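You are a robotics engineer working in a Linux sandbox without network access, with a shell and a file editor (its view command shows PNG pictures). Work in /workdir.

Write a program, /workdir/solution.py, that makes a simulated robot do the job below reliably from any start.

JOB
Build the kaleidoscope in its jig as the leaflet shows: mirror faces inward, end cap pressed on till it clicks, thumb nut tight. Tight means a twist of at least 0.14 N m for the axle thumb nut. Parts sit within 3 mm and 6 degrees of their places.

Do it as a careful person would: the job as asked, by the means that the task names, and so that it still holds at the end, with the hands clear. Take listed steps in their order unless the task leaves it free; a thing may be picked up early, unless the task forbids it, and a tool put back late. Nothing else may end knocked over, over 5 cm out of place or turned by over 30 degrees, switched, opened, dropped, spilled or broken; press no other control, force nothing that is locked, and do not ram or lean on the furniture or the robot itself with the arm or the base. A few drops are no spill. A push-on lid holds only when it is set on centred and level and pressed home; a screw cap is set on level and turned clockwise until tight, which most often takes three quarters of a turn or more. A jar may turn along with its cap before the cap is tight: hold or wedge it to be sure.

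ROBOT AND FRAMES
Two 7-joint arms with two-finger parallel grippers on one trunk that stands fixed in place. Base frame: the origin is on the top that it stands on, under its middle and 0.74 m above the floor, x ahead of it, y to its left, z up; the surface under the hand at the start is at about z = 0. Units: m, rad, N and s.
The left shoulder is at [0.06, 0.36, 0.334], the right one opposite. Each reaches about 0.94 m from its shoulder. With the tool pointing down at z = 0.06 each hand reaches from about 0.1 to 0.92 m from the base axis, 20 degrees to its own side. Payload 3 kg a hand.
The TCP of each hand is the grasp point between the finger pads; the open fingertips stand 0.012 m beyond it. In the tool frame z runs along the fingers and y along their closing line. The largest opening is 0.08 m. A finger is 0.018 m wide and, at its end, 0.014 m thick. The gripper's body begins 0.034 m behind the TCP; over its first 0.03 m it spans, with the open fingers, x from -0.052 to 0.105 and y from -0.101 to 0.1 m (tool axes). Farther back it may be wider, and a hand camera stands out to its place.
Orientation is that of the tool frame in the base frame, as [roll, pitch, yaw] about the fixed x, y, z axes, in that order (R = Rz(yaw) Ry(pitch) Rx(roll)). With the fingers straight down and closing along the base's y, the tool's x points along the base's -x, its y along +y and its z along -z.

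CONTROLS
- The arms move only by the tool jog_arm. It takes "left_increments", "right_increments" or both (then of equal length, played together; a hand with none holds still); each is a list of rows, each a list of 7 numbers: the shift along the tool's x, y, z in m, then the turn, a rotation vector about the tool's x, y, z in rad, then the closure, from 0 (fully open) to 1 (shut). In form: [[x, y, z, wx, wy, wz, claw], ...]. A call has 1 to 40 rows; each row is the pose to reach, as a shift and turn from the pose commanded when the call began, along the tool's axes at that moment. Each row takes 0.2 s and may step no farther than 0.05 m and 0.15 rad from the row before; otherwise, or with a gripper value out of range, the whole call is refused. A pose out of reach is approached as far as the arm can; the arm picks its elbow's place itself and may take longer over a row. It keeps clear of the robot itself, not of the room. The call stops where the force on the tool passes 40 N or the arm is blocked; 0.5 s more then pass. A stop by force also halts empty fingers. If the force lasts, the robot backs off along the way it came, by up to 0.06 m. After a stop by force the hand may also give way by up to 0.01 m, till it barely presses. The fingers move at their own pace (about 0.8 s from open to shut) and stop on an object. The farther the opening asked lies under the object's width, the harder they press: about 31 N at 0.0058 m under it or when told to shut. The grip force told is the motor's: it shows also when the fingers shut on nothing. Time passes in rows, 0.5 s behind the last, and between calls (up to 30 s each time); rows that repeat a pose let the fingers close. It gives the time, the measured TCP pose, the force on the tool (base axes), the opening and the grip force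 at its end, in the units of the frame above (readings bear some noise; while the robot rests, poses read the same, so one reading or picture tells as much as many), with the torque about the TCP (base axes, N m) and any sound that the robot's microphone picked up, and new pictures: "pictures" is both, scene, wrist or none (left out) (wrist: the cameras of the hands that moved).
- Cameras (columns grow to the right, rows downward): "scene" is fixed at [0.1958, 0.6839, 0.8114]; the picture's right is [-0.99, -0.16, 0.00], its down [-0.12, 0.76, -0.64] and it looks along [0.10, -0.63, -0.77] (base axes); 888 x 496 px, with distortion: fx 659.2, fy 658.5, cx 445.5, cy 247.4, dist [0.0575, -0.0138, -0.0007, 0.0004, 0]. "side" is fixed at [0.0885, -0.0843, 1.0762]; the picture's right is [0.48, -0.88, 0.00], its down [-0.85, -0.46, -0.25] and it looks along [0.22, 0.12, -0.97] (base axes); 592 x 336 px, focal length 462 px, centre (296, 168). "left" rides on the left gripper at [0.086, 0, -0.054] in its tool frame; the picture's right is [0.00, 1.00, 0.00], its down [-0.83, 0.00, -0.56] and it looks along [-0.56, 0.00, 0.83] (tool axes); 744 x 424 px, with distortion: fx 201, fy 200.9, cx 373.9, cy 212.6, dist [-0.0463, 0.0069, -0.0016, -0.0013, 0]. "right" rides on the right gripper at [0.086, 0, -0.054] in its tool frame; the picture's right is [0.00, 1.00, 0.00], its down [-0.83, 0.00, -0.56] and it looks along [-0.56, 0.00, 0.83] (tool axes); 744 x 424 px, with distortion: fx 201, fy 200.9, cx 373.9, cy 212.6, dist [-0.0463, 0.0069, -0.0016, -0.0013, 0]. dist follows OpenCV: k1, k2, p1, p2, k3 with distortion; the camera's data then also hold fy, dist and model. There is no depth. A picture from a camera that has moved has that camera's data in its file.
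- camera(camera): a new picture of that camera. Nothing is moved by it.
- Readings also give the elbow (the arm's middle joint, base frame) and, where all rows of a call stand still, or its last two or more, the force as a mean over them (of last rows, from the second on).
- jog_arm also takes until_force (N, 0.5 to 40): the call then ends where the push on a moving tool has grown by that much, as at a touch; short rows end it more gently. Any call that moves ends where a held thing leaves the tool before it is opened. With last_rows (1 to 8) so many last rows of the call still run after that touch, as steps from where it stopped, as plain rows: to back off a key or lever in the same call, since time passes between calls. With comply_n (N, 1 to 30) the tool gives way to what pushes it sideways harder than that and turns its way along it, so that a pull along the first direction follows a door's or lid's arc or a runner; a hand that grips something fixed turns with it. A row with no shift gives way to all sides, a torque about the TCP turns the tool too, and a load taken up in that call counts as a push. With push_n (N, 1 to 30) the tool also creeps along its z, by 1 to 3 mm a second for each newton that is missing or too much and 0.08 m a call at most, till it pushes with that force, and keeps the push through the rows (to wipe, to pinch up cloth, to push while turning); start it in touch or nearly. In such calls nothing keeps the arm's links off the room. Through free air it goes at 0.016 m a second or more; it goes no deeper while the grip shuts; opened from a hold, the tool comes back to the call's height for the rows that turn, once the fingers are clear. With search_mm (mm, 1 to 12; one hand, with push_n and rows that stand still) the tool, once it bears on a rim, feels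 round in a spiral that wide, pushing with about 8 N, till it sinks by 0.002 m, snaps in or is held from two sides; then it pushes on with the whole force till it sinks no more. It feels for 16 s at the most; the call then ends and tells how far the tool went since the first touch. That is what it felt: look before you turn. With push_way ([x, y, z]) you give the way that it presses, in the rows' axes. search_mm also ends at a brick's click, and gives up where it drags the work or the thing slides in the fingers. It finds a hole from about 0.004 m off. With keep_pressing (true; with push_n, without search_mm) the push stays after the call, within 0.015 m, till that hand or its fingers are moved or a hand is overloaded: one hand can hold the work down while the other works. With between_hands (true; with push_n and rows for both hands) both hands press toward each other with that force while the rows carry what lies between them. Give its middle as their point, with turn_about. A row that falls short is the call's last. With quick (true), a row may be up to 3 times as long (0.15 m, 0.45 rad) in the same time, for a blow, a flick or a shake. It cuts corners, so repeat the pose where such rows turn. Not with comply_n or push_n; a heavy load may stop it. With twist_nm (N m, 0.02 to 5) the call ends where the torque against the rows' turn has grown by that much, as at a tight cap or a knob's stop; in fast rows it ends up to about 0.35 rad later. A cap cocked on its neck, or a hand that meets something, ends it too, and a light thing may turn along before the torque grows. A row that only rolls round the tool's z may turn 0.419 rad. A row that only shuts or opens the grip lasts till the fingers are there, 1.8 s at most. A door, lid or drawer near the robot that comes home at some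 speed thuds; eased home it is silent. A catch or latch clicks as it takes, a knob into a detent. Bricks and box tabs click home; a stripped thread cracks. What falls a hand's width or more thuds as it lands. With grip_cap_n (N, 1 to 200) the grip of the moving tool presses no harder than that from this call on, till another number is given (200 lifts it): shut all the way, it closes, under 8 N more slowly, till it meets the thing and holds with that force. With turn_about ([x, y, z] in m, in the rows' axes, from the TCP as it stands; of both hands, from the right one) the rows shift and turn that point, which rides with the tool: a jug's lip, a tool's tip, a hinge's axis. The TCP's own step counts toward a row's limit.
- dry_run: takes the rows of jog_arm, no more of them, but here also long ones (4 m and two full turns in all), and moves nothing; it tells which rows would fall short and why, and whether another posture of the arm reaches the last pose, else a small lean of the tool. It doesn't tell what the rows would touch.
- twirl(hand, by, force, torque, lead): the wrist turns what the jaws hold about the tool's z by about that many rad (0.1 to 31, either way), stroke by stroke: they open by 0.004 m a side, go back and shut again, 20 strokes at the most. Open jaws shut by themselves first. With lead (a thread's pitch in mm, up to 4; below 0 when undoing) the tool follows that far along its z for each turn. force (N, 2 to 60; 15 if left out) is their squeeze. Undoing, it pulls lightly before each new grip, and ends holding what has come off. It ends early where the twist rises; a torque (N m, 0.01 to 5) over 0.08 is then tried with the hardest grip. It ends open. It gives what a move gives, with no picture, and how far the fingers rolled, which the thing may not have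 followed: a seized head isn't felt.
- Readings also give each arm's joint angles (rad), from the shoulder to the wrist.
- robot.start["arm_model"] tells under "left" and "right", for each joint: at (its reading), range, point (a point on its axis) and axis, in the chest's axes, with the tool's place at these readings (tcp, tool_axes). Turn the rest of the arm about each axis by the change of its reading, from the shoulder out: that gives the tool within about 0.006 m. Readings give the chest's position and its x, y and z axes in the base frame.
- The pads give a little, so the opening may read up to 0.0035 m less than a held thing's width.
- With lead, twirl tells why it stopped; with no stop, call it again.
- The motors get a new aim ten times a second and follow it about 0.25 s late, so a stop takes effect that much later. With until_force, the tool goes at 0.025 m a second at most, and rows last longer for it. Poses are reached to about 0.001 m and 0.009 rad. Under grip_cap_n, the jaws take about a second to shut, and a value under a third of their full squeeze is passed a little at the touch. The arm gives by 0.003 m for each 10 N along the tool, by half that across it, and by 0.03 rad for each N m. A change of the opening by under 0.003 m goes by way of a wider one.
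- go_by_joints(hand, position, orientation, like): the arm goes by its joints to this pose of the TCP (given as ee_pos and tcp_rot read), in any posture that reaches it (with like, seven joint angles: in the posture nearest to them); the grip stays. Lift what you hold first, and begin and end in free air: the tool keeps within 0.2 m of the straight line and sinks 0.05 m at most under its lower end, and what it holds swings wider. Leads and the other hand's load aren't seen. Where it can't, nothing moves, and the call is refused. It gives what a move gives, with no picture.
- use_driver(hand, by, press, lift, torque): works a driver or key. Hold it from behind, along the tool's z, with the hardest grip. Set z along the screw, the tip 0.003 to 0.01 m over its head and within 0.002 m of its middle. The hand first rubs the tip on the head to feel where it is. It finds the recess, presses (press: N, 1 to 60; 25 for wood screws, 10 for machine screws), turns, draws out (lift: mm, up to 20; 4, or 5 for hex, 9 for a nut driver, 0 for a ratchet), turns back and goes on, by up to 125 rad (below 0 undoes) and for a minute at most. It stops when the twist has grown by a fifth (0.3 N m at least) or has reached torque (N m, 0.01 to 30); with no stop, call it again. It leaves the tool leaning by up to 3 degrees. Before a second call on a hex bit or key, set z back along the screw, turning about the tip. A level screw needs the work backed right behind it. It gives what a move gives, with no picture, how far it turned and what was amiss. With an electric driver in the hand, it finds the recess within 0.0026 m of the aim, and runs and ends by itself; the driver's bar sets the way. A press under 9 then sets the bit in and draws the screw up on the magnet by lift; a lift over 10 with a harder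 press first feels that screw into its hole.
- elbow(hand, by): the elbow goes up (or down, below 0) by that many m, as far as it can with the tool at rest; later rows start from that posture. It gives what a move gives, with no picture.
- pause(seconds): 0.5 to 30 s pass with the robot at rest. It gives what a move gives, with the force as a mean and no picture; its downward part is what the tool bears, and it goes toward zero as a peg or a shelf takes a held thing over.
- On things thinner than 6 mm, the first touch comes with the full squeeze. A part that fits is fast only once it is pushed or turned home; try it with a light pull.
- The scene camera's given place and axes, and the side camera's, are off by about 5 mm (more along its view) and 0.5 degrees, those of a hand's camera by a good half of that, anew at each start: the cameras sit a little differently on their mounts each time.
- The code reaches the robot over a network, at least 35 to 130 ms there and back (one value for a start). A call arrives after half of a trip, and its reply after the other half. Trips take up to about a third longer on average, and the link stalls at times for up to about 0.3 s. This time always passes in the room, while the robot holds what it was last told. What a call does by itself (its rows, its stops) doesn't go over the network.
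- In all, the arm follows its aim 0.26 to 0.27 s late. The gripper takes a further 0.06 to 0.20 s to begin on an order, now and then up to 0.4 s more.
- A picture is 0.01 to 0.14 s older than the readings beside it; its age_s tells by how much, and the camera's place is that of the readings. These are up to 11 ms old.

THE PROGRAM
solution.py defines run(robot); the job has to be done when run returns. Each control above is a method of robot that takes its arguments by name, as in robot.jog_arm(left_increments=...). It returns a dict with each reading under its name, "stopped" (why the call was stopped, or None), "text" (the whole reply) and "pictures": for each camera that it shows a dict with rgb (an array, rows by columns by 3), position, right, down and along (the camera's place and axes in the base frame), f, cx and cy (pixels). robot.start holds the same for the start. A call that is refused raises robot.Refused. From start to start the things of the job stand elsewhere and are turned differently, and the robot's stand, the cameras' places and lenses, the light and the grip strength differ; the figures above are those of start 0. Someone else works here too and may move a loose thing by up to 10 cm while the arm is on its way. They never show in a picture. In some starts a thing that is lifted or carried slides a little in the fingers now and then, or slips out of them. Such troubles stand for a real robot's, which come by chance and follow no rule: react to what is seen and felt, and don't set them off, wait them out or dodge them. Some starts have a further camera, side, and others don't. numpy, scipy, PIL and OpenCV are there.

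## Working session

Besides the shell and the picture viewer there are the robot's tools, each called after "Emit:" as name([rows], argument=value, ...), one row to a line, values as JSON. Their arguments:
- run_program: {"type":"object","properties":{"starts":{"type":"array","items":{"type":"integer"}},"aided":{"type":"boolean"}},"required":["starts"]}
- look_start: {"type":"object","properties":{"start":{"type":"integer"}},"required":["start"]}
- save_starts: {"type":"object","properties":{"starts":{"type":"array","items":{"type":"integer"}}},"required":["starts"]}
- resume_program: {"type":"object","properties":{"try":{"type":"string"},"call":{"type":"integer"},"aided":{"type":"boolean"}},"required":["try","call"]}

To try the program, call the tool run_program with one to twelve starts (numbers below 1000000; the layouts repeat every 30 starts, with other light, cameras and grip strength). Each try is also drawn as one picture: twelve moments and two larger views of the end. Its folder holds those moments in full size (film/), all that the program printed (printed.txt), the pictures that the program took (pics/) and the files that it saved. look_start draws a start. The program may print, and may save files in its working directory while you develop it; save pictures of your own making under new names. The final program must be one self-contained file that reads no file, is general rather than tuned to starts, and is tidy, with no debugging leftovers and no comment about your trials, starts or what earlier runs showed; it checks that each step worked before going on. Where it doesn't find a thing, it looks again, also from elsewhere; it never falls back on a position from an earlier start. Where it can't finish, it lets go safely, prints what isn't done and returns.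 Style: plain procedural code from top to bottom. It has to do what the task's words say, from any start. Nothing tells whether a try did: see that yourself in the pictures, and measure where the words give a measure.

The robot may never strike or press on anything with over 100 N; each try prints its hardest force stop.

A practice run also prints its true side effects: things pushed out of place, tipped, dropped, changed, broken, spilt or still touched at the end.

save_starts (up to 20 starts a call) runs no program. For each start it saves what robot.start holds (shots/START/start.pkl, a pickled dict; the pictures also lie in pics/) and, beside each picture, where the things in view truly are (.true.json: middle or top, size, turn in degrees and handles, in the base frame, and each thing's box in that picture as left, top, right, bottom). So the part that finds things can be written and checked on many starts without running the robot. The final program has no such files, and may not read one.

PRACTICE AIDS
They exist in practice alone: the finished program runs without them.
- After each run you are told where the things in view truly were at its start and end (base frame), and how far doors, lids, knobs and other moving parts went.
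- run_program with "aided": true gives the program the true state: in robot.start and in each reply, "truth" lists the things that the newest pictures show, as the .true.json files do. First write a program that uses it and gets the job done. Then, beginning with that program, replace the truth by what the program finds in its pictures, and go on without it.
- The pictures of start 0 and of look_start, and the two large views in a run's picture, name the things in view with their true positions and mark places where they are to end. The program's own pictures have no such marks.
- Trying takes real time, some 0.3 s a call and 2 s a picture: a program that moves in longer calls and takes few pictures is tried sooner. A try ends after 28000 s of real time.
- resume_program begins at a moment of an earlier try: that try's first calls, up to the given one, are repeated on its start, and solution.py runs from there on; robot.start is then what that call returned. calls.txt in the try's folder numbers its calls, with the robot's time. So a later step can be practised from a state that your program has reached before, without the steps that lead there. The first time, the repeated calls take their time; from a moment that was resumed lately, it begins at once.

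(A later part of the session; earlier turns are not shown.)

```bash
cd /workdir && cat build.sh dev_tail.py && cat src/a_head.py src/b_shapes.py src/c_plan.py
```

```text
#!/bin/bash
cd /workdir
cat src/[a-z]_*.py > lib.py
if [ "$1" = final ]; then grep -v 'S\.dbg' lib.py > solution.py; else cat lib.py dev_tail.py > solution.py; fi
python -m py_compile solution.py


# ================================================================ development hooks
import json, os, pickle, time
np.set_printoptions(precision=2, suppress=True, linewidth=220)
_log = [None]; _n = [0, 0]; _t0 = time.time()
def LOG(*a):
    if _log[0] is None: _log[0] = open('log.txt', 'w')
    print(*a, file=_log[0], flush=True)
def vec(f): return np.r_[f[:3, 3] * 1000, np.degrees(rotvec(f[:3, :3]))]
def state():
    return {k: v for k, v in vars(S).items() if k not in ('robot', 'reply', 'dbg', 'dbg2')}
class Proxy:
    def __init__(self, robot): self.r = robot; self.start = robot.start; self.Refused = robot.Refused
    def __getattr__(self, name):
        def call(**k):
            try: r = getattr(self.r, name)(**k)
            except self.Refused as e:
                _n[0] += 1; LOG('  %d REFUSED' % _n[0], name, {a: np.round(b, 3).tolist() if isinstance(b, list) else b for a, b in k.items() if 'incr' not in a}, 'from', S.q, str(e)[:300]); raise
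            _n[0] += 1
            if name == 'camera':
                _n[1] += 1; pic = dict(r['pictures'][k['camera']]); pic['state'] = state(); pic['truth'] = r.get('truth')
                pic['rgb'] = cv2.imencode('.png', pic['rgb'])[1]
                pickle.dump(pic, open('p%03d.pkl' % _n[1], 'wb')); LOG('  %d PIC %d' % (_n[0], _n[1]))
                for t in r.get('truth') or []:
                    w = S.held.kind.split()[0] if S.held else '-'
                    if (w in t['name'] and t['centre'][2] > .085) or (S.held and 'barrel' in t['name']): LOG('      truth', t['name'], t['centre'], t['yaw'], t['tilt'], t['foot_top_z'])
            else:
                opt = {a: b for a, b in k.items() if a not in ('right_increments', 'position', 'orientation', 'like', 'hand', 'push_way')}
                extra = {a: b for a, b in r.items() if b and not a.startswith(('left_', 'right_', 'chest', 'right joints', 'stopped in')) and a not in ('text', 'truth', 'pictures', 't', 'stopped')}
                LOG('  %d %s t%.0f/%.0f' % (_n[0], name[:3], r['t'], time.time() - _t0), (np.array(r['right_ee_pos']) * 1000).round(1), np.array(r['right_joint angles']), 'w%.1f' % (r['right_grip_width'] * 1000),
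                    'F', r['right_ft_force'], r['right_moment'][2], opt or '', extra or '', ('STOP ' + r['stopped'].replace('the force on the tool changed by as much as was asked', 'touch')[:130].split(';')[0]) if r['stopped'] else '')
            return r
        return call
_fit = fit
def fit(views, items, spreads, *a):
    before = items[0].frame; r = _fit(views, items, spreads, *a)
    if not S.__dict__.get('quiet'): LOG('    fit', items[0].kind, '%.2f %d' % r, 'moved', vec(inverse(before) @ items[0].frame), 'at', vec(items[0].frame)[:3], 'mount %s' % vec(S.mount) if a else '')
    return r
def _quiet(f):
    def g(*a, **k):
        q = S.__dict__.get('quiet'); S.quiet = True
        try: r = f(*a, **k)
        finally: S.quiet = q
        if f.__name__ == 'find': LOG('    find', a[0], r, '%.2f %d' % S.dbg2, (vec(S.things[a[0]].frame)[:3], round(float(tilt_of(S.things[a[0]].frame)))) if r else '')
        if f.__name__ == 'best_pose' and not q: LOG('    best_pose %.2f tilt %.0f' % (r[0], tilt_of(r[1].frame)))
        return r
    return g
find, best_pose, review = _quiet(find), _quiet(best_pose), _quiet(review)
def _logged(f):
    def g(*a, **k):
        LOG('>', f.__name__, *[x for x in a if isinstance(x, (str, float))]); return f(*a, **k)
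    return g
pick, put_down, line_up, locate, recover, carry_to_seat, seen_in_seat = map(_logged, (pick, put_down, line_up, locate, recover, carry_to_seat, seen_in_seat))
_print = print
def print(*a, **k):
    if 'file' not in k: LOG('PRINT', *a); a = [str(x)[:110] for x in a]
    _print(*a, **k)
_attempt = attempt
def attempt(name, step):
    LOG('=== STEP', name, 'after call', _n[0]); pickle.dump((state(), _n[0]), open('state_%s.pkl' % name.replace(' ', '_'), 'wb'))
    return _attempt(name, step)
_run = run
def run(robot):
    global STEPS, begin
    cfg = json.load(open('/workdir/dev.json'))
    names = [n for n, _ in STEPS]
    if cfg.get('state'):
        st, _n[0] = pickle.load(open('/workdir/runs/%s/state_%s.pkl' % (cfg['state'], cfg['step'].replace(' ', '_')), 'rb'))
        for it in [*st['things'].values(), st['board']]: it.solids = SHAPES[it.kind]
        STEPS = STEPS[names.index(cfg['step']):]
        def begin(robot): vars(S).update(st); S.robot = robot; S.reply = {'stopped': None}
    STEPS = [s for s in STEPS if s[0] not in cfg.get('skip', [])]
    if cfg.get('until'): STEPS = STEPS[:[n for n, _ in STEPS].index(cfg['until']) + 1]
    _run(Proxy(robot))
    LOG('END real', round(time.time() - _t0), 'cpu', round(time.process_time()))
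"""Builds the kaleidoscope in its jig with the right arm, guided by that hand's camera and by touch."""
from itertools import product
from types import SimpleNamespace

import cv2
import numpy as np
from scipy.ndimage import gaussian_filter1d, maximum_filter1d
from scipy.spatial.transform import Rotation

MM = 0.001
UP = np.array([0.0, 0.0, 1.0])
DOWN = np.diag([-1.0, 1.0, -1.0])

# What the program has learnt so far in this run.
S = SimpleNamespace()


# ---------------------------------------------------------------- poses (4 x 4 matrices)

def rot(axis, degrees):
    return Rotation.from_euler(axis, degrees, degrees=True).as_matrix()


def pose(place=(0, 0, 0), turn=np.eye(3)):
    result = np.eye(4)
    result[:3, :3], result[:3, 3] = turn, place
    return result


def shifted(poses, by):
    result = np.array(poses)
    result[..., :3, 3] += by
    return result


def apply(frame, points):
    return np.asarray(points) @ frame[:3, :3].T + frame[:3, 3]


def inverse(frames):
    return np.linalg.inv(frames)


def rotvec(turn):
    return Rotation.from_matrix(turn).as_rotvec()


def spin(vector):
    return Rotation.from_rotvec(vector).as_matrix()


def yaw_of(frame):
    return np.degrees(np.arctan2(frame[1, 0], frame[0, 0]))


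def tilt_of(frame):
    return np.degrees(np.arccos(np.clip(frame[..., 2, 2], -1, 1)))


def unit(vector):
    return vector / (np.linalg.norm(vector, axis=-1, keepdims=True) + 1e-12)


# ---------------------------------------------------------------- shapes (given in mm)

def ring(radius, corners=24, first=0):
    angles = np.radians(first + np.arange(corners) * 360 / corners)
    return radius * np.c_[np.cos(angles), np.sin(angles)]


def triangle(inradius, blunt=0.1):
    """One side faces +x, the apex -x. The corners are cut back by blunt."""
    half = (np.sqrt(3) * inradius - blunt * 2 / np.sqrt(3))
    return np.concatenate([np.array([[inradius, -half], [inradius, half]]) @ rot('z', turn)[:2, :2].T for turn in (0, 120, 240)])


def oblong(x0, x1, y0, y1):
    return np.array([[x0, y0], [x1, y0], [x1, y1], [x0, y1]], float)


def solid(outline, low, high, tint=None):
    """An upright convex prism. tint weighs red, green and blue so that it outshines what lies behind it."""
    outline, low, high = np.array(outline) * MM, low * MM, high * MM
    sides = np.roll(outline, -1, 0) - outline
    normals = unit(np.c_[sides[:, 1], -sides[:, 0]])
    planes = np.r_[np.c_[normals, np.zeros(len(normals)), (normals * outline).sum(1)], [[0, 0, 1, high], [0, 0, -1, -low]]]
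    rim = np.concatenate([corner + np.outer(np.arange(0, 1, 1 / np.ceil(np.linalg.norm(side) / 0.01)), side)
                          for corner, side in zip(outline, sides)])
    levels = np.linspace(low, high, int((high - low) / 0.012) + 2)
    skin = np.concatenate([np.c_[rim, np.full(len(rim), z)] for z in levels] + [np.c_[rim[::2] / 2, np.full(len(rim[::2]), high)]])
    return SimpleNamespace(outline=outline, low=low, high=high, round=len(outline) > 8, planes=planes, rim=rim, skin=skin, tint=tint)


BOARD_HALF, BOARD_TOP = np.array([0.165, 0.36]), 0.012
AXLE, AXLE_TIP = np.array([0.023, 0.0, 0.0]), 0.2005
# Pictures are balanced so that the board has this colour.
WOOD = np.array([1.15, 1.03, 0.82])
DARK, BRASS, RED, GREEN = (-0.6, -0.6, -0.6), (0.7, 0.05, -1.05), (0.8, -0.3, -0.5), (-0.8, 0.6, 0.2)
HOLDERS = [(-20, y) for y in (130, 195, 260)]
SHAPES = {
    'board': [solid(oblong(-165, 165, -360, 360), 0, 11.3), solid(oblong(-165, 165, -360, 360), 11.8, 12, (1, 0, 0))],
    'jig': [solid(triangle(28.4), 12, 42.5, DARK)] + [solid(oblong(-10, 10, -23, 23) + place, 12, 36) for place in HOLDERS],
    'barrel': [solid(triangle(16.45, 2.6), 12, 122.5, (-0.7, 0, 0.7)), solid(ring(4.5, 6) + (23, 0), 100, 151),
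               solid(ring(2.3) + (23, 0), 151, 200.5, BRASS)],
    'mirror': [solid(oblong(-1, 1, -16, 16), -122, 0, (-0.8, 0.1, -0.8))],
    'cap': [solid(triangle(16.7), 0, 17.3, BRASS), solid(ring(12.9), 17.3, 24)],
    'red wheel': [solid(ring(38), 0, 2.6), solid(ring(35.4), 3.2, 3.4, RED), solid(ring(7.75), 3.4, 14)],
    'green wheel': [solid(ring(38), 0, 2.6), solid(ring(35.5), 3.2, 3.4, GREEN), solid(ring(7.75), 3.4, 14)],
    'spacer': [solid(ring(6.85), 0, 10, DARK)],
    'nut': [solid(ring(6.5), 0, 5.2, BRASS), solid(ring(12.2), 5.2, 14.3, BRASS)],
}
# The loose parts, the easiest to find first: tint, radius and height, and the width and height at which the fingertips take them.
PARTS = {name: SimpleNamespace(tint=tint, radius=radius * MM, height=height * MM, width=width * MM, grip_at=grip_at * MM)
         for name, tint, radius, height, width, grip_at in (
             ('red wheel', RED, 38, 14, 15.5, 6), ('green wheel', GREEN, 38, 14, 15.5, 6), ('cap', BRASS, 26, 24, 26, 18.7),
             ('nut', BRASS, 12.3, 14, 25, 2.5), ('spacer', DARK, 7, 10, 14, 1.5))}


def thing(kind, frame, doubt=(1, 1, 0, 0, 0, 0)):
    """doubt tells how unsure the frame is along and about each of its axes, compared with the others."""
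    return SimpleNamespace(kind=kind, frame=frame, solids=SHAPES[kind], doubt=np.array(doubt))


def skin_of(item):
    return np.concatenate([part.skin for part in item.solids])


def hand_blocks(opening):
    """The gripper as boxes in the tool frame, each a pair of opposite corners; the two fingertips come first."""
    side = opening / 2 / MM
    blocks = [[(-9, way * side, -8), (9, way * (side + 14), 12)] for way in (1, -1)]
    blocks += [[(-11, way * side, -36), (11, way * (side + 26), -8)] for way in (1, -1)]
    blocks += [[(-21, -103, -64), (21, 103, -33)], [(-33, -103, -102), (33, 103, -62)],
               [(-56, -21, -105), (-20, 21, -42)], [(74, -27, -100), (118, 27, -46)], [(20, -22, -125), (100, 22, -64)]]
    return np.sort(np.array(blocks, float), axis=1) * MM


# ---------------------------------------------------------------- the arm and what it must keep clear of

# Balls (x, y, z, radius) round the two arm bases, the post between them and the parked left arm.
OWN_BODY = np.array([(0.06, y, z, r) for y in (-0.36, 0.36) for z, r in ((0.02, 0.09), (0.12, 0.075), (0.2, 0.07), (0.33, 0.095))]
                    + [(0.02, 0, z, 0.08) for z in (0.04, 0.12)] + [(0.02 - 0.2 * z, 0, z, 0.03) for z in np.arange(0.2, 1.0, 0.04)]
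                    + [(0.05, 0.36, 0.5, 0.11), (0.05, 0.36, 0.65, 0.13), (0.15, 0.52, 0.64, 0.11), (0.24, 0.64, 0.58, 0.14)])
# The side wall, the back wall and the leaflet as planes (normal, offset) in the board's frame.
ROOM = np.array([(0, 1, 0, -0.59), (-1, 0, 0, -0.41), (-0.866, 0, 0.5, -0.156)])
BOARD_RIM = np.c_[SHAPES['board'][0].rim, np.full(len(SHAPES['board'][0].rim), BOARD_TOP - 0.003)]
CORNERS = np.array(list(product((0, 1), repeat=3)))
# How much of the usual distance from its end stops each joint needs; the elbow's angle does not drift.
NEED = np.array([1, 1, 1, 0.4, 1, 1, 1])
HOME = np.array([0.4, -0.15, 0.15, 2.2, 0.0, 1.15, -0.8])


def read_arm_model(start):
    model, chest = start['arm_model']['right'], np.array(start['chest position'])
    low, high = np.array(model['range']).T
    S.arm = SimpleNamespace(at=np.array(model['at']), low=low, high=high,
                            point=np.array(model['point']) + chest, axis=unit(np.array(model['axis'])),
                            tool=pose(np.array(model['tcp']) + chest, spin(rotvec(np.array(model['tool_axes']).T))))


def chain(q):
    """The tool's pose, the joints' places and the joints' axes for each posture in q."""
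    turn, shift = np.tile(np.eye(3), (len(q), 1, 1)), np.zeros((len(q), 3))
    points, axes = np.empty((2, len(q), 7, 3))
    for i, (point, axis) in enumerate(zip(S.arm.point, S.arm.axis)):
        points[:, i], axes[:, i] = turn @ point + shift, turn @ axis
        turn = turn @ spin(np.outer(q[:, i] - S.arm.at[i], axis))
        shift = points[:, i] - turn @ point
    frames = np.tile(np.eye(4), (len(q), 1, 1))
    frames[:, :3, :3], frames[:, :3, 3] = turn, shift
    return frames @ S.arm.tool, points, axes


def follow(q, goals, rounds, margin=0.0):
    """Brings postures to their tool poses by the least joint motion, as the arm does. Also gives the misses."""
    for left in range(rounds, -1, -1):
        tool, points, axes = chain(q)
        miss = np.c_[goals[..., :3, 3] - tool[:, :3, 3], 0.3 * rotvec(goals[..., :3, :3] @ tool[:, :3, :3].transpose(0, 2, 1))]
        if left:
            jacobian = np.concatenate([np.cross(axes, tool[:, None, :3, 3] - points), 0.3 * axes], 2)
            step = (jacobian @ np.linalg.solve(jacobian.transpose(0, 2, 1) @ jacobian + 1e-4 * np.eye(6), miss[..., None]))[..., 0]
            q = np.clip(q + step / np.maximum(1, np.abs(step).max(1, keepdims=True) / 0.4), S.arm.low + margin, S.arm.high - margin)
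    return q, np.linalg.norm(miss, axis=1)


def between(first, last, share):
    """Poses on the straight way from first to last."""
    result = shifted(first, share * (last[..., :3, 3] - first[..., :3, 3]))
    result[..., :3, :3] = first[..., :3, :3] @ spin(share * rotvec(np.swapaxes(first[..., :3, :3], -1, -2) @ last[..., :3, :3]))
    return result


def floor_at(points, border):
    inside = (np.abs(apply(inverse(S.board.frame), points)[..., :2]) < BOARD_HALF + border).all(-1)
    return np.where(inside, BOARD_TOP, 0.0)


def room_gap(points):
    return (apply(inverse(S.board.frame), points) @ ROOM[:, :3].T - ROOM[:, 3]).min(-1)


def obstacles(skip=()):
    """All that stands about, as balls (x, y, z, radius)."""
    points = [apply(item.frame, skin_of(item)) for name, item in S.things.items() if name not in skip]
    points.append(apply(S.board.frame, BOARD_RIM))
    return np.concatenate([OWN_BODY] + [np.c_[p, np.zeros(len(p))] for p in points])


def block_gap(frames, block, balls):
    """How far a box, given in each of the frames, stays from the balls."""
    local = (balls[..., :3] - frames[:, None, :3, 3]) @ frames[:, :3, :3]
    beyond = np.abs(local - block.mean(0)) - (block[1] - block[0]) / 2
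    return (np.linalg.norm(np.maximum(beyond, 0), axis=-1) + np.minimum(beyond.max(-1), 0) - balls[..., 3]).min(-1)


def hand_gap(tools, opening, skip=(), load=True):
    """How far the gripper, and with load what it holds, stays from the room and the things at each tool pose."""
    balls, places = obstacles(skip), tools[:, :3, 3]
    outside = np.maximum(places.min(0) - balls[:, :3], balls[:, :3] - places.max(0)).max(1) - balls[:, 3]
    balls = balls[(outside < 0.19) | (balls[:, 3] > 0)]
    blocks = [(tools, block) for block in hand_blocks(opening)]
    if load and S.held:
        skin = skin_of(S.held)
        blocks.append((tools @ S.grip, np.array([skin.min(0), skin.max(0)])))
    gap = np.full(len(tools), np.inf)
    for index, (frames, block) in enumerate(blocks):
        corners = block[CORNERS, np.arange(3)] @ frames[:, :3, :3].transpose(0, 2, 1) + frames[:, None, :3, 3]
        height = corners[..., 2] - floor_at(corners, 0.002) + (0.003 if index < 2 else 0)
        gap = np.minimum.reduce([gap, height.min(1), room_gap(corners).min(1), block_gap(frames, block, balls)])
    return gap


def arm_gap(q):
    """How far the arm's links stay from the room, the things and the robot itself in each posture."""
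    tools, p, a = chain(q)
    wrist, knuckle = p[:, 4], p[:, 6] - 0.107 * a[:, 6]
    links = [(p[:, 1] + 0.14 * a[:, 2], 0.062), (p[:, 1] + 0.22 * a[:, 2], 0.062),
             (p[:, 3] + 0.06 * a[:, 3], 0.06), (p[:, 3] - 0.06 * a[:, 3], 0.06),
             (wrist - 0.3 * a[:, 4], 0.062), (wrist - 0.21 * a[:, 4], 0.06),
             (wrist - 0.12 * a[:, 4] + 0.07 * a[:, 5], 0.04), (wrist + 0.07 * a[:, 5], 0.06), (wrist, 0.06),
             (knuckle - 0.02 * a[:, 6], 0.058), (knuckle + 0.02 * a[:, 6], 0.055), (knuckle + 0.075 * a[:, 6], 0.05)]
    centres, radii = np.stack([centre for centre, _ in links], 1), np.array([radius for _, radius in links])
    gap = (np.minimum(room_gap(centres), centres[..., 2] - 0.04) - radii).min(1)
    balls = obstacles()
    balls = np.r_[OWN_BODY, balls[(balls[:, 3] == 0) & (balls[:, 2] > 0.1)][::2]]
    for i, radius in enumerate(radii):
        others = balls if i >= 6 else OWN_BODY[4:]
        gap = np.minimum(gap, (np.linalg.norm(centres[:, i, None] - others[:, :3], axis=-1) - others[:, 3]).min(1) - radius)
    upper_arm = np.concatenate([centres[:, :2], np.broadcast_to(radii[:2, None], (len(q), 2, 1))], 2)
    for block in hand_blocks(0.08)[5:]:
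        gap = np.minimum(gap, block_gap(tools, block, upper_arm))
    return gap


def joint_room(q):
    return (np.minimum(q - S.arm.low, S.arm.high - q) / NEED).min(-1)


def trace(q, goals):
    """Where straight moves take the postures q, with the least gap and the least joint travel left on the way."""
    first = chain(q)[0]
    goals = np.broadcast_to(goals, first.shape)
    length = np.linalg.norm(goals[:, :3, 3] - first[:, :3, 3], axis=1) + 0.2 * np.linalg.norm(rotvec((inverse(first) @ goals)[:, :3, :3]), axis=1)
    gap, room = np.full((2, len(q)), np.inf)
    for share in np.linspace(0, 1, int(length.max() / 0.025) + 2)[1:]:
        q, miss = follow(q, between(first, goals, share), 2)
        gap = np.minimum(gap, np.where(miss < 0.003, arm_gap(q), -1))
        room = np.minimum(room, joint_room(q))
    return q, gap, room


def postures(workplaces, entries):
    """Distinct postures at the entries from which the arm can go straight to their workplaces: cost, index and posture."""
    seeds, owners, random = [], [], np.random.default_rng(len(S.refused))
    for index, goal in enumerate(workplaces):
        bearing = np.arctan2(*(goal[:2, 3] - S.arm.point[0, :2])[::-1])
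        roll = bearing - np.radians(yaw_of(goal)) + np.pi
        seeds.append(S.q)
        for swivel, flip in product((-1.1, -0.5, 0.1, 0.6, 1.2), (-2.4, -1.2, 0.0, 1.2, 2.4)):
            seeds.append([bearing - swivel, 0.1, swivel, 2.2, flip, 0.9, (roll + flip + 3.9) % (2 * np.pi) - 3.9])
        seeds += list(random.uniform(S.arm.low, S.arm.high, (300 // len(workplaces) ** 2, 7)) * (0.5, 1, 0.8, 1, 0.7, 1, 1))
        owners += [index] * (len(seeds) - len(owners))
    owners = np.array(owners)
    q, _ = follow(np.array(seeds), workplaces[owners], 14, margin=0.35 * NEED)
    q, miss = follow(q, workplaces[owners], 14, margin=0.12 * NEED)
    q, owners = q[miss < 0.001], owners[miss < 0.001]
    if not len(q):
        return []
    gap_there = arm_gap(q)
    q, gap, room = trace(q, entries[owners])
    gap = np.minimum(gap, gap_there)
    cost = (40 * np.maximum(0.035 - gap, 0) + 3 * np.maximum(0.3 - room, 0)
            + 0.15 * np.abs(q - S.q).max(1) + 0.2 * np.abs(q - HOME)[:, [2, 4]].sum(1) + np.maximum(np.abs(q[:, 0]) - 1.6, 0))
    result = []
    for i in np.argsort(cost):
        if gap[i] > 0.008 and room[i] > 0.07 and all(np.abs(q[i] - other).max() > 0.25 for other in S.refused + [r[2] for r in result]):
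            result.append((cost[i], owners[i], q[i]))
    return result


def joint_way(first, last):
    return first + np.linspace(0, 1, int(np.abs(last - first).max() / 0.05) + 2)[:, None] * (last - first)


def way_is_clear(first, last, opening):
    """Whether the arm may go by its joints between two postures."""
    way = joint_way(first, last)
    if any(np.abs(way[1:] - refused).max(1).min() < 0.08 for refused in S.refused) or arm_gap(way).min() < 0.003:
        return False
    gaps = hand_gap(chain(way)[0], opening)
    return gaps.min() > min(0.02, gaps[0] - 0.002, gaps[-1] - 0.002)


def raised(q, opening):
    """The postures that are passed in lifting the tool straight up, and those of them from which it may swing away."""
    passed, tool = [q], chain(q[None])[0]
    free = [hand_gap(tool, opening)[0]]
    for lift in (0.05, 0.1, 0.16, 0.24):
        higher, gap, room = trace(passed[-1][None], shifted(tool, lift * UP))
        gaps = hand_gap(np.concatenate([shifted(tool, z * UP) for z in np.arange(0, lift + 0.01, 0.01)]), opening)
        if gap[0] < 0.003 or room[0] < 0.04 or gaps.min() < min(0.003, gaps[0] - 0.001):
            break
        passed.append(higher[0])
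        free.append(gaps[-1])
    return passed, [i for i, gap in enumerate(free) if gap >= min(0.012, max(free))]


def route(goal):
    """The postures to pass on the lowest clear route to a posture, or None."""
    opening = max(S.width, 0.01)
    (starts, free_starts), (ends, free_ends) = raised(S.q, opening), raised(goal, opening)
    pairs = sorted(product(free_starts, free_ends), key=sum)
    for i, j in pairs:
        if way_is_clear(starts[i], ends[j], opening):
            return starts[1:i + 1] + ends[j::-1]
    for (i, j), via in product(pairs[::-1][:6], (HOME, HOME + (0.3, -0.2, 0, -0.3, 0, 0.4, 0))):
        via = np.r_[via[:6], (starts[i][6] + ends[j][6]) / 2]
        if way_is_clear(starts[i], via, opening) and way_is_clear(via, ends[j], opening):
            return starts[1:i + 1] + [via] + ends[j::-1]
    return None


def options_for(workplaces, entries, costs):
    """Ways to serve one of the workplaces, the best first: cost, index and the posture at the entry."""
    order = [index for index in np.argsort(costs, kind='stable') if np.isfinite(costs[index])]
    options = []
    for first in range(0, len(order), 10):
        chunk = np.array(order[first:first + 10])
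        if options and options[0][0] < costs[chunk[0]] + 0.4:
            break
        options += [(cost + costs[chunk[i]], chunk[i], q) for cost, i, q in postures(workplaces[chunk], entries[chunk])]
        options.sort(key=lambda option: option[0])
    return options
```

```bash
cd /workdir && cat src/d_move.py src/e_see.py
```

```text
# ---------------------------------------------------------------- moving

class Setback(Exception):
    """A step did not work out; it may be tried again."""


def note(reply, goal=None):
    """Takes the readings from a reply; goal is the pose that was asked for."""
    S.reply = reply
    S.tool = pose(reply['right_ee_pos'], Rotation.from_euler('xyz', reply['right_tcp_rot']).as_matrix())
    S.aim = S.tool if goal is None or reply.get('stopped') else goal
    S.q, S.width = np.array(reply['right_joint angles']), reply['right_grip_width']
    if S.held:
        S.held.frame = S.tool @ S.grip
        if S.width < 0.006:
            S.held = None
            raise Setback('the part has slipped out of the fingers')
    return reply


def by_joints(goal, like):
    reply = note(S.robot.go_by_joints(hand='right', position=goal[:3, 3].tolist(), like=like.tolist(),
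                                      orientation=Rotation.from_matrix(goal[:3, :3]).as_euler('xyz').tolist()), goal)
    if reply['stopped']:
        raise Setback('the arm was stopped on its way: ' + reply['stopped'])


def jog(goal, step=0.03, force=8):
    """A straight move of the tool that ends early at a touch of that force. Tells whether it touched."""
    _, gap, room = trace(S.q[None], goal)
    if gap[0] < min(0, arm_gap(S.q[None])[0] - 0.002) or room[0] < min(0.02, joint_room(S.q) - 0.005):
        raise Setback('the arm has no room for a straight move')
    move = inverse(S.aim) @ goal
    move = np.r_[move[:3, 3], rotvec(move[:3, :3])]
    count = int(min(38, max(np.linalg.norm(move[:3]) / step, np.linalg.norm(move[3:]) / 0.12) + 1))
    rows = [[*(move * min(k / count, 1)).tolist(), S.closure] for k in range(1, count + 2)]
    stopped = note(S.robot.jog_arm(right_increments=rows, until_force=force), goal)['stopped']
    if stopped and 'as much as was asked' not in stopped:
        raise Setback('the hand was stopped: ' + stopped)
    return bool(stopped)


def settle(goal):
    """A short move through free air that ends more exactly than rows do."""
    try:
        by_joints(goal, follow(S.q[None], goal, 6)[0][0])
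    except S.robot.Refused:
        jog(goal)


def stand(rows, **options):
    """Rows that ask for no motion, for the fingers or for pressing. Returns the reply."""
    return note(S.robot.jog_arm(right_increments=[[0, 0, 0, 0, 0, 0, S.closure]] * rows, **options), None if options else S.aim)


def set_opening(opening):
    S.closure = float(1 - opening / 0.08)
    stand(5)


def travel(postures_to_pass):
    """Takes the arm through postures. Tells whether the robot accepted them all."""
    for last in postures_to_pass:
        first = S.q
        for share in np.linspace(0, 1, int(np.abs(last - first).max() / 1.2) + 2)[1:]:
            q = first + share * (last - first)
            try:
                by_joints(chain(q[None])[0][0], q)
            except S.robot.Refused:
                S.refused.append(q)
                return False
    return True


def go_to_best(workplaces, entries, costs):
    """Goes to the entry of the best workplace that the arm can serve. Returns its index."""
    costs = np.array(costs, float)
    for _ in range(4):
        for _, index, q in options_for(workplaces, entries, costs)[:6]:
            way = route(q)
            if not way:
                costs[index] += 1
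            elif travel(way):
                return index
            else:
                break
    raise Setback('the arm cannot get there')


def rise(least=0.04):
    """Lifts the hand straight up until it, and what it holds, is well clear of everything."""
    lifts = np.arange(least, 0.15, 0.01)
    gaps = hand_gap(np.array([shifted(S.aim, lift * UP) for lift in lifts]), max(S.width, 0.01))
    if jog(shifted(S.aim, lifts[np.argmax(gaps > 0.005)] * UP), step=0.01, force=12):
        raise Setback('the hand caught on something as it rose')


# ---------------------------------------------------------------- seeing: models are fitted to the edges in pictures

STEP = 0.25


def view_of(picture):
    axes = np.array([picture['right'], picture['down'], picture['along']]).T
    return SimpleNamespace(image=picture['rgb'].astype(np.float32), camera=pose(picture['position'], spin(rotvec(axes))),
                           focus=np.array([picture['f'], picture.get('fy', picture['f'])]),
                           centre=np.array([picture['cx'], picture['cy']]), dist=picture.get('dist', np.zeros(5)),
                           tool=S.tool, opening=S.width)


def shoot():
    return view_of(S.robot.camera(camera='right')['pictures']['right'])


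def eye_of(view):
    return (view.camera @ S.mount)[:3, 3]


def project(view, points):
    local = apply(inverse(view.camera @ S.mount), points)
    x, y = np.clip(local[:, :2] / np.maximum(local[:, 2:], 1e-3), -2.5, 2.5).T
    k1, k2, p1, p2, k3 = view.dist
    r = x * x + y * y
    radial = 1 + r * (k1 + r * (k2 + r * k3))
    return view.centre + view.focus * np.c_[x * radial + 2 * p1 * x * y + p2 * (r + 2 * x * x),
                                            y * radial + 2 * p2 * x * y + p1 * (r + 2 * y * y)]


def sample(image, pixels):
    pixels = pixels.astype(np.float32)
    return cv2.remap(image, pixels[..., 0], pixels[..., 1], cv2.INTER_CUBIC, borderMode=cv2.BORDER_REPLICATE)


def in_sight(view, points, own=None):
    """Which points lie in the picture with nothing known in front of them. own is the thing that they belong to."""
    eye, pixels = eye_of(view), project(view, points)
    seen = ((pixels > 4) & (pixels < np.array(view.image.shape[1::-1]) - 5)).all(1)
    blockers = [(view.tool, np.c_[np.r_[np.eye(3), -np.eye(3)], np.r_[high, -low]], 0.0005) for low, high in hand_blocks(view.opening)[:6]]
    for item in {id(item): item for item in (S.board, S.held, own, *S.things.values()) if item}.values():
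        blockers += [(item.frame, part.planes, -0.0003 if item is own or item is S.board else 0.0015) for part in item.solids]
    for frame, planes, growth in blockers:
        planes = np.c_[planes[:, :3], -planes[:, 3] - growth] @ inverse(frame)
        here, there = points[seen] @ planes[:, :3].T + planes[:, 3], planes[:, :3] @ eye + planes[:, 3]
        share = here / (here - there + 1e-12)
        enters, leaves = np.where(here > there, share, 0).max(1, initial=0), np.where(here > there, 1, share).min(1, initial=1)
        seen[seen] = enters >= leaves
    return seen


def rim_of(part, spacing):
    """Points round a solid's outline and its direction there."""
    if part.round:
        middle = part.outline.mean(0)
        radius = np.linalg.norm(part.outline[0] - middle)
        spokes = ring(1, max(12, int(2 * np.pi * radius / spacing)))
        return middle + radius * spokes, spokes[:, ::-1] * (-1, 1)
    points, ways = [], []
    for corner, side in zip(part.outline, np.roll(part.outline, -1, 0) - part.outline):
        shares = np.linspace(0, 1, int(np.linalg.norm(side) / spacing) + 1)[1:-1]
        points.append(corner + np.outer(shares, side))
        ways.append(np.tile(unit(side), (len(shares), 1)))
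    return np.concatenate(points), np.concatenate(ways)


def silhouette(part, eye):
    """Points on a solid's outline as the eye sees it, and the outline's direction there, anticlockwise."""
    sight = eye - (*part.outline.mean(0), part.high)
    spacing = np.linalg.norm(sight) / 100
    rim, way = rim_of(part, spacing)
    facing = ((eye[:2] - rim) * way[:, ::-1] * (1, -1)).sum(1) > 0
    points, ways = [], []
    for z, lid_faces, sign in ((part.high, eye[2] > part.high, 1), (part.low, eye[2] < part.low, -1)):
        points.append(np.c_[rim, np.full(len(rim), z)][facing != lid_faces])
        ways.append(np.c_[way, np.zeros(len(rim))][facing != lid_faces] * (sign if lid_faces else -sign))
    facing = part.planes[:-2, :3] @ eye > part.planes[:-2, 3]
    heights = np.linspace(part.low, part.high, int((part.high - part.low) / spacing * np.linalg.norm(unit(sight)[:2])) + 1)[1:-1]
    for corner in np.flatnonzero(facing != np.roll(facing, 1)):
        points.append(np.c_[np.tile(part.outline[corner], (len(heights), 1)), heights])
        ways.append(np.tile(-UP if facing[corner] else UP, (len(heights), 1)))
    return np.concatenate(points), np.concatenate(ways)


def edges_of(item, view):
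    """The edge points that a thing shows in a view and their directions, both in the thing's frame, and their tints."""
    parts = [part for part in item.solids if part.tint]
    points, ways = zip(*[silhouette(part, apply(inverse(item.frame), eye_of(view))) for part in parts])
    tints = np.repeat([part.tint for part in parts], [len(some) for some in points], axis=0)
    points, ways = np.concatenate(points), np.concatenate(ways)
    seen = in_sight(view, apply(item.frame, points), item)
    return points[seen], ways[seen], tints[seen]


def contrasts(view, pixels, normals, tints, reach):
    """How sharply the tint falls across each edge, in steps from -reach to reach pixels outward."""
    offsets = np.arange(-reach / STEP - 2, reach / STEP + 3) * STEP
    lines = pixels[:, None] + offsets[:, None] * normals[:, None]
    colours = sum(sample(view.image, lines + shift * normals[:, None, ::-1] * (1, -1)) for shift in (-1, 0, 1)) * S.balance / 3
    light = colours[:, len(offsets) // 2 - 8:len(offsets) // 2 + 9].mean((1, 2))
    return np.maximum(((colours[:, :-4] - colours[:, 4:]) * tints[:, None]).sum(2), 0) / (light[:, None] + 25)


def best_change(peaks, slopes, amounts, change, search):
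    """The change of the unknowns that brings most edge points onto peaks of contrast, and how well each then lies."""
    reach = (peaks.shape[1] - 1) / 2 * STEP
    random = np.random.default_rng(0)
    for scale in (1, 0.4, 0.15) if search else ():
        table = gaussian_filter1d(maximum_filter1d(peaks, 3 + 2 * int(reach * scale / 4)), 1.5)
        tries = change + search * scale * np.r_[[0 * change], random.normal(size=(700, len(change)))]
        columns = np.clip((slopes @ tries.T + reach) / STEP + 0.5, 0, peaks.shape[1] - 1).astype(int)
        change = tries[np.argmax(np.take_along_axis(table, columns, 1).sum(0) - ((amounts + tries) ** 2).sum(1))]
    for width in (1.0, 0.8, 0.6, 0.6, 0.6):
        misses = np.arange(peaks.shape[1]) * STEP - reach - (slopes @ change)[:, None]
        pulls = peaks * np.exp(-0.5 * (misses / width) ** 2)
        pull = pulls.sum(1)
        weights, misses = 4 * pull / (pull + 0.3), (pulls * misses).sum(1) / (pull + 1e-9)
        change = change + np.linalg.solve((slopes.T * weights) @ slopes + np.eye(len(change)), slopes.T @ (weights * misses) - amounts - change)
    S.dbg = 0, 0, 0, misses, pull
    return change, np.minimum(pull / 0.5, 1)


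def fit(views, items, spreads, mount_spread=(0, 0, 0, 0, 0, 0)):
    """Moves things, and the camera on its mount, until their edges lie on those in the pictures.

    A spread tells how unsure a frame is along and about its own axes, in mm and degrees.
    Returns the share of the edge points that found an edge, and their number.
    """
    firsts = [item.frame for item in items] + [S.mount]
    spread = (np.array([*spreads, mount_spread]) * np.repeat([MM, np.pi / 180], 3)).ravel()
    basis = np.diag(spread)[spread > 0]

    def place(amounts):
        *frames, S.mount = [first @ pose(change[:3], spin(change[3:])) for first, change in zip(firsts, (amounts @ basis).reshape(-1, 6))]
        for item, frame in zip(items, frames):
            item.frame = frame

    def pixels_at(amounts, ahead=0.0):
        place(amounts)
        return [project(view, apply(item.frame, points + ahead * ways)) for view, item, points, ways, _ in edges]

    amounts, swell = np.zeros(len(basis)), 0.0
    for search in (1.0, 0.25, 0.0):
        edges = [(view, item, *edges_of(item, view)) for view in views for item in items]
        edges = [edge for edge in edges if len(edge[2])]
        if not edges:
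            return 0.0, 0
        pixels = pixels_at(amounts)
        normals = [unit(ahead - here)[:, ::-1] * (-1, 1) for ahead, here in zip(pixels_at(amounts, 1e-4), pixels)]
        slopes = np.array([((np.concatenate(pixels_at(amounts + step)) - np.concatenate(pixels)) * np.concatenate(normals)).sum(1)
                           for step in 0.01 * np.eye(len(basis))]).T / 0.01
        reach = int(min(3 + 2.5 * search * np.median(np.linalg.norm(slopes, axis=1)), 30))
        contrast = np.concatenate([contrasts(edge[0], here, normal, edge[4], reach) for edge, here, normal in zip(edges, pixels, normals)])
        peaks = np.where(contrast >= maximum_filter1d(contrast, 5), contrast ** 2 / (contrast ** 2 + 0.06 ** 2), 0)
        # Blur makes a whole outline look a little larger or smaller, which is one more unknown.
        change, found = best_change(peaks, np.c_[slopes, np.full(len(slopes), 0.15)], np.r_[amounts, 0], np.r_[0 * amounts, swell], search)
        amounts, swell = amounts + change[:-1], change[-1]
        place(amounts)
    return found.mean(), len(found)
```

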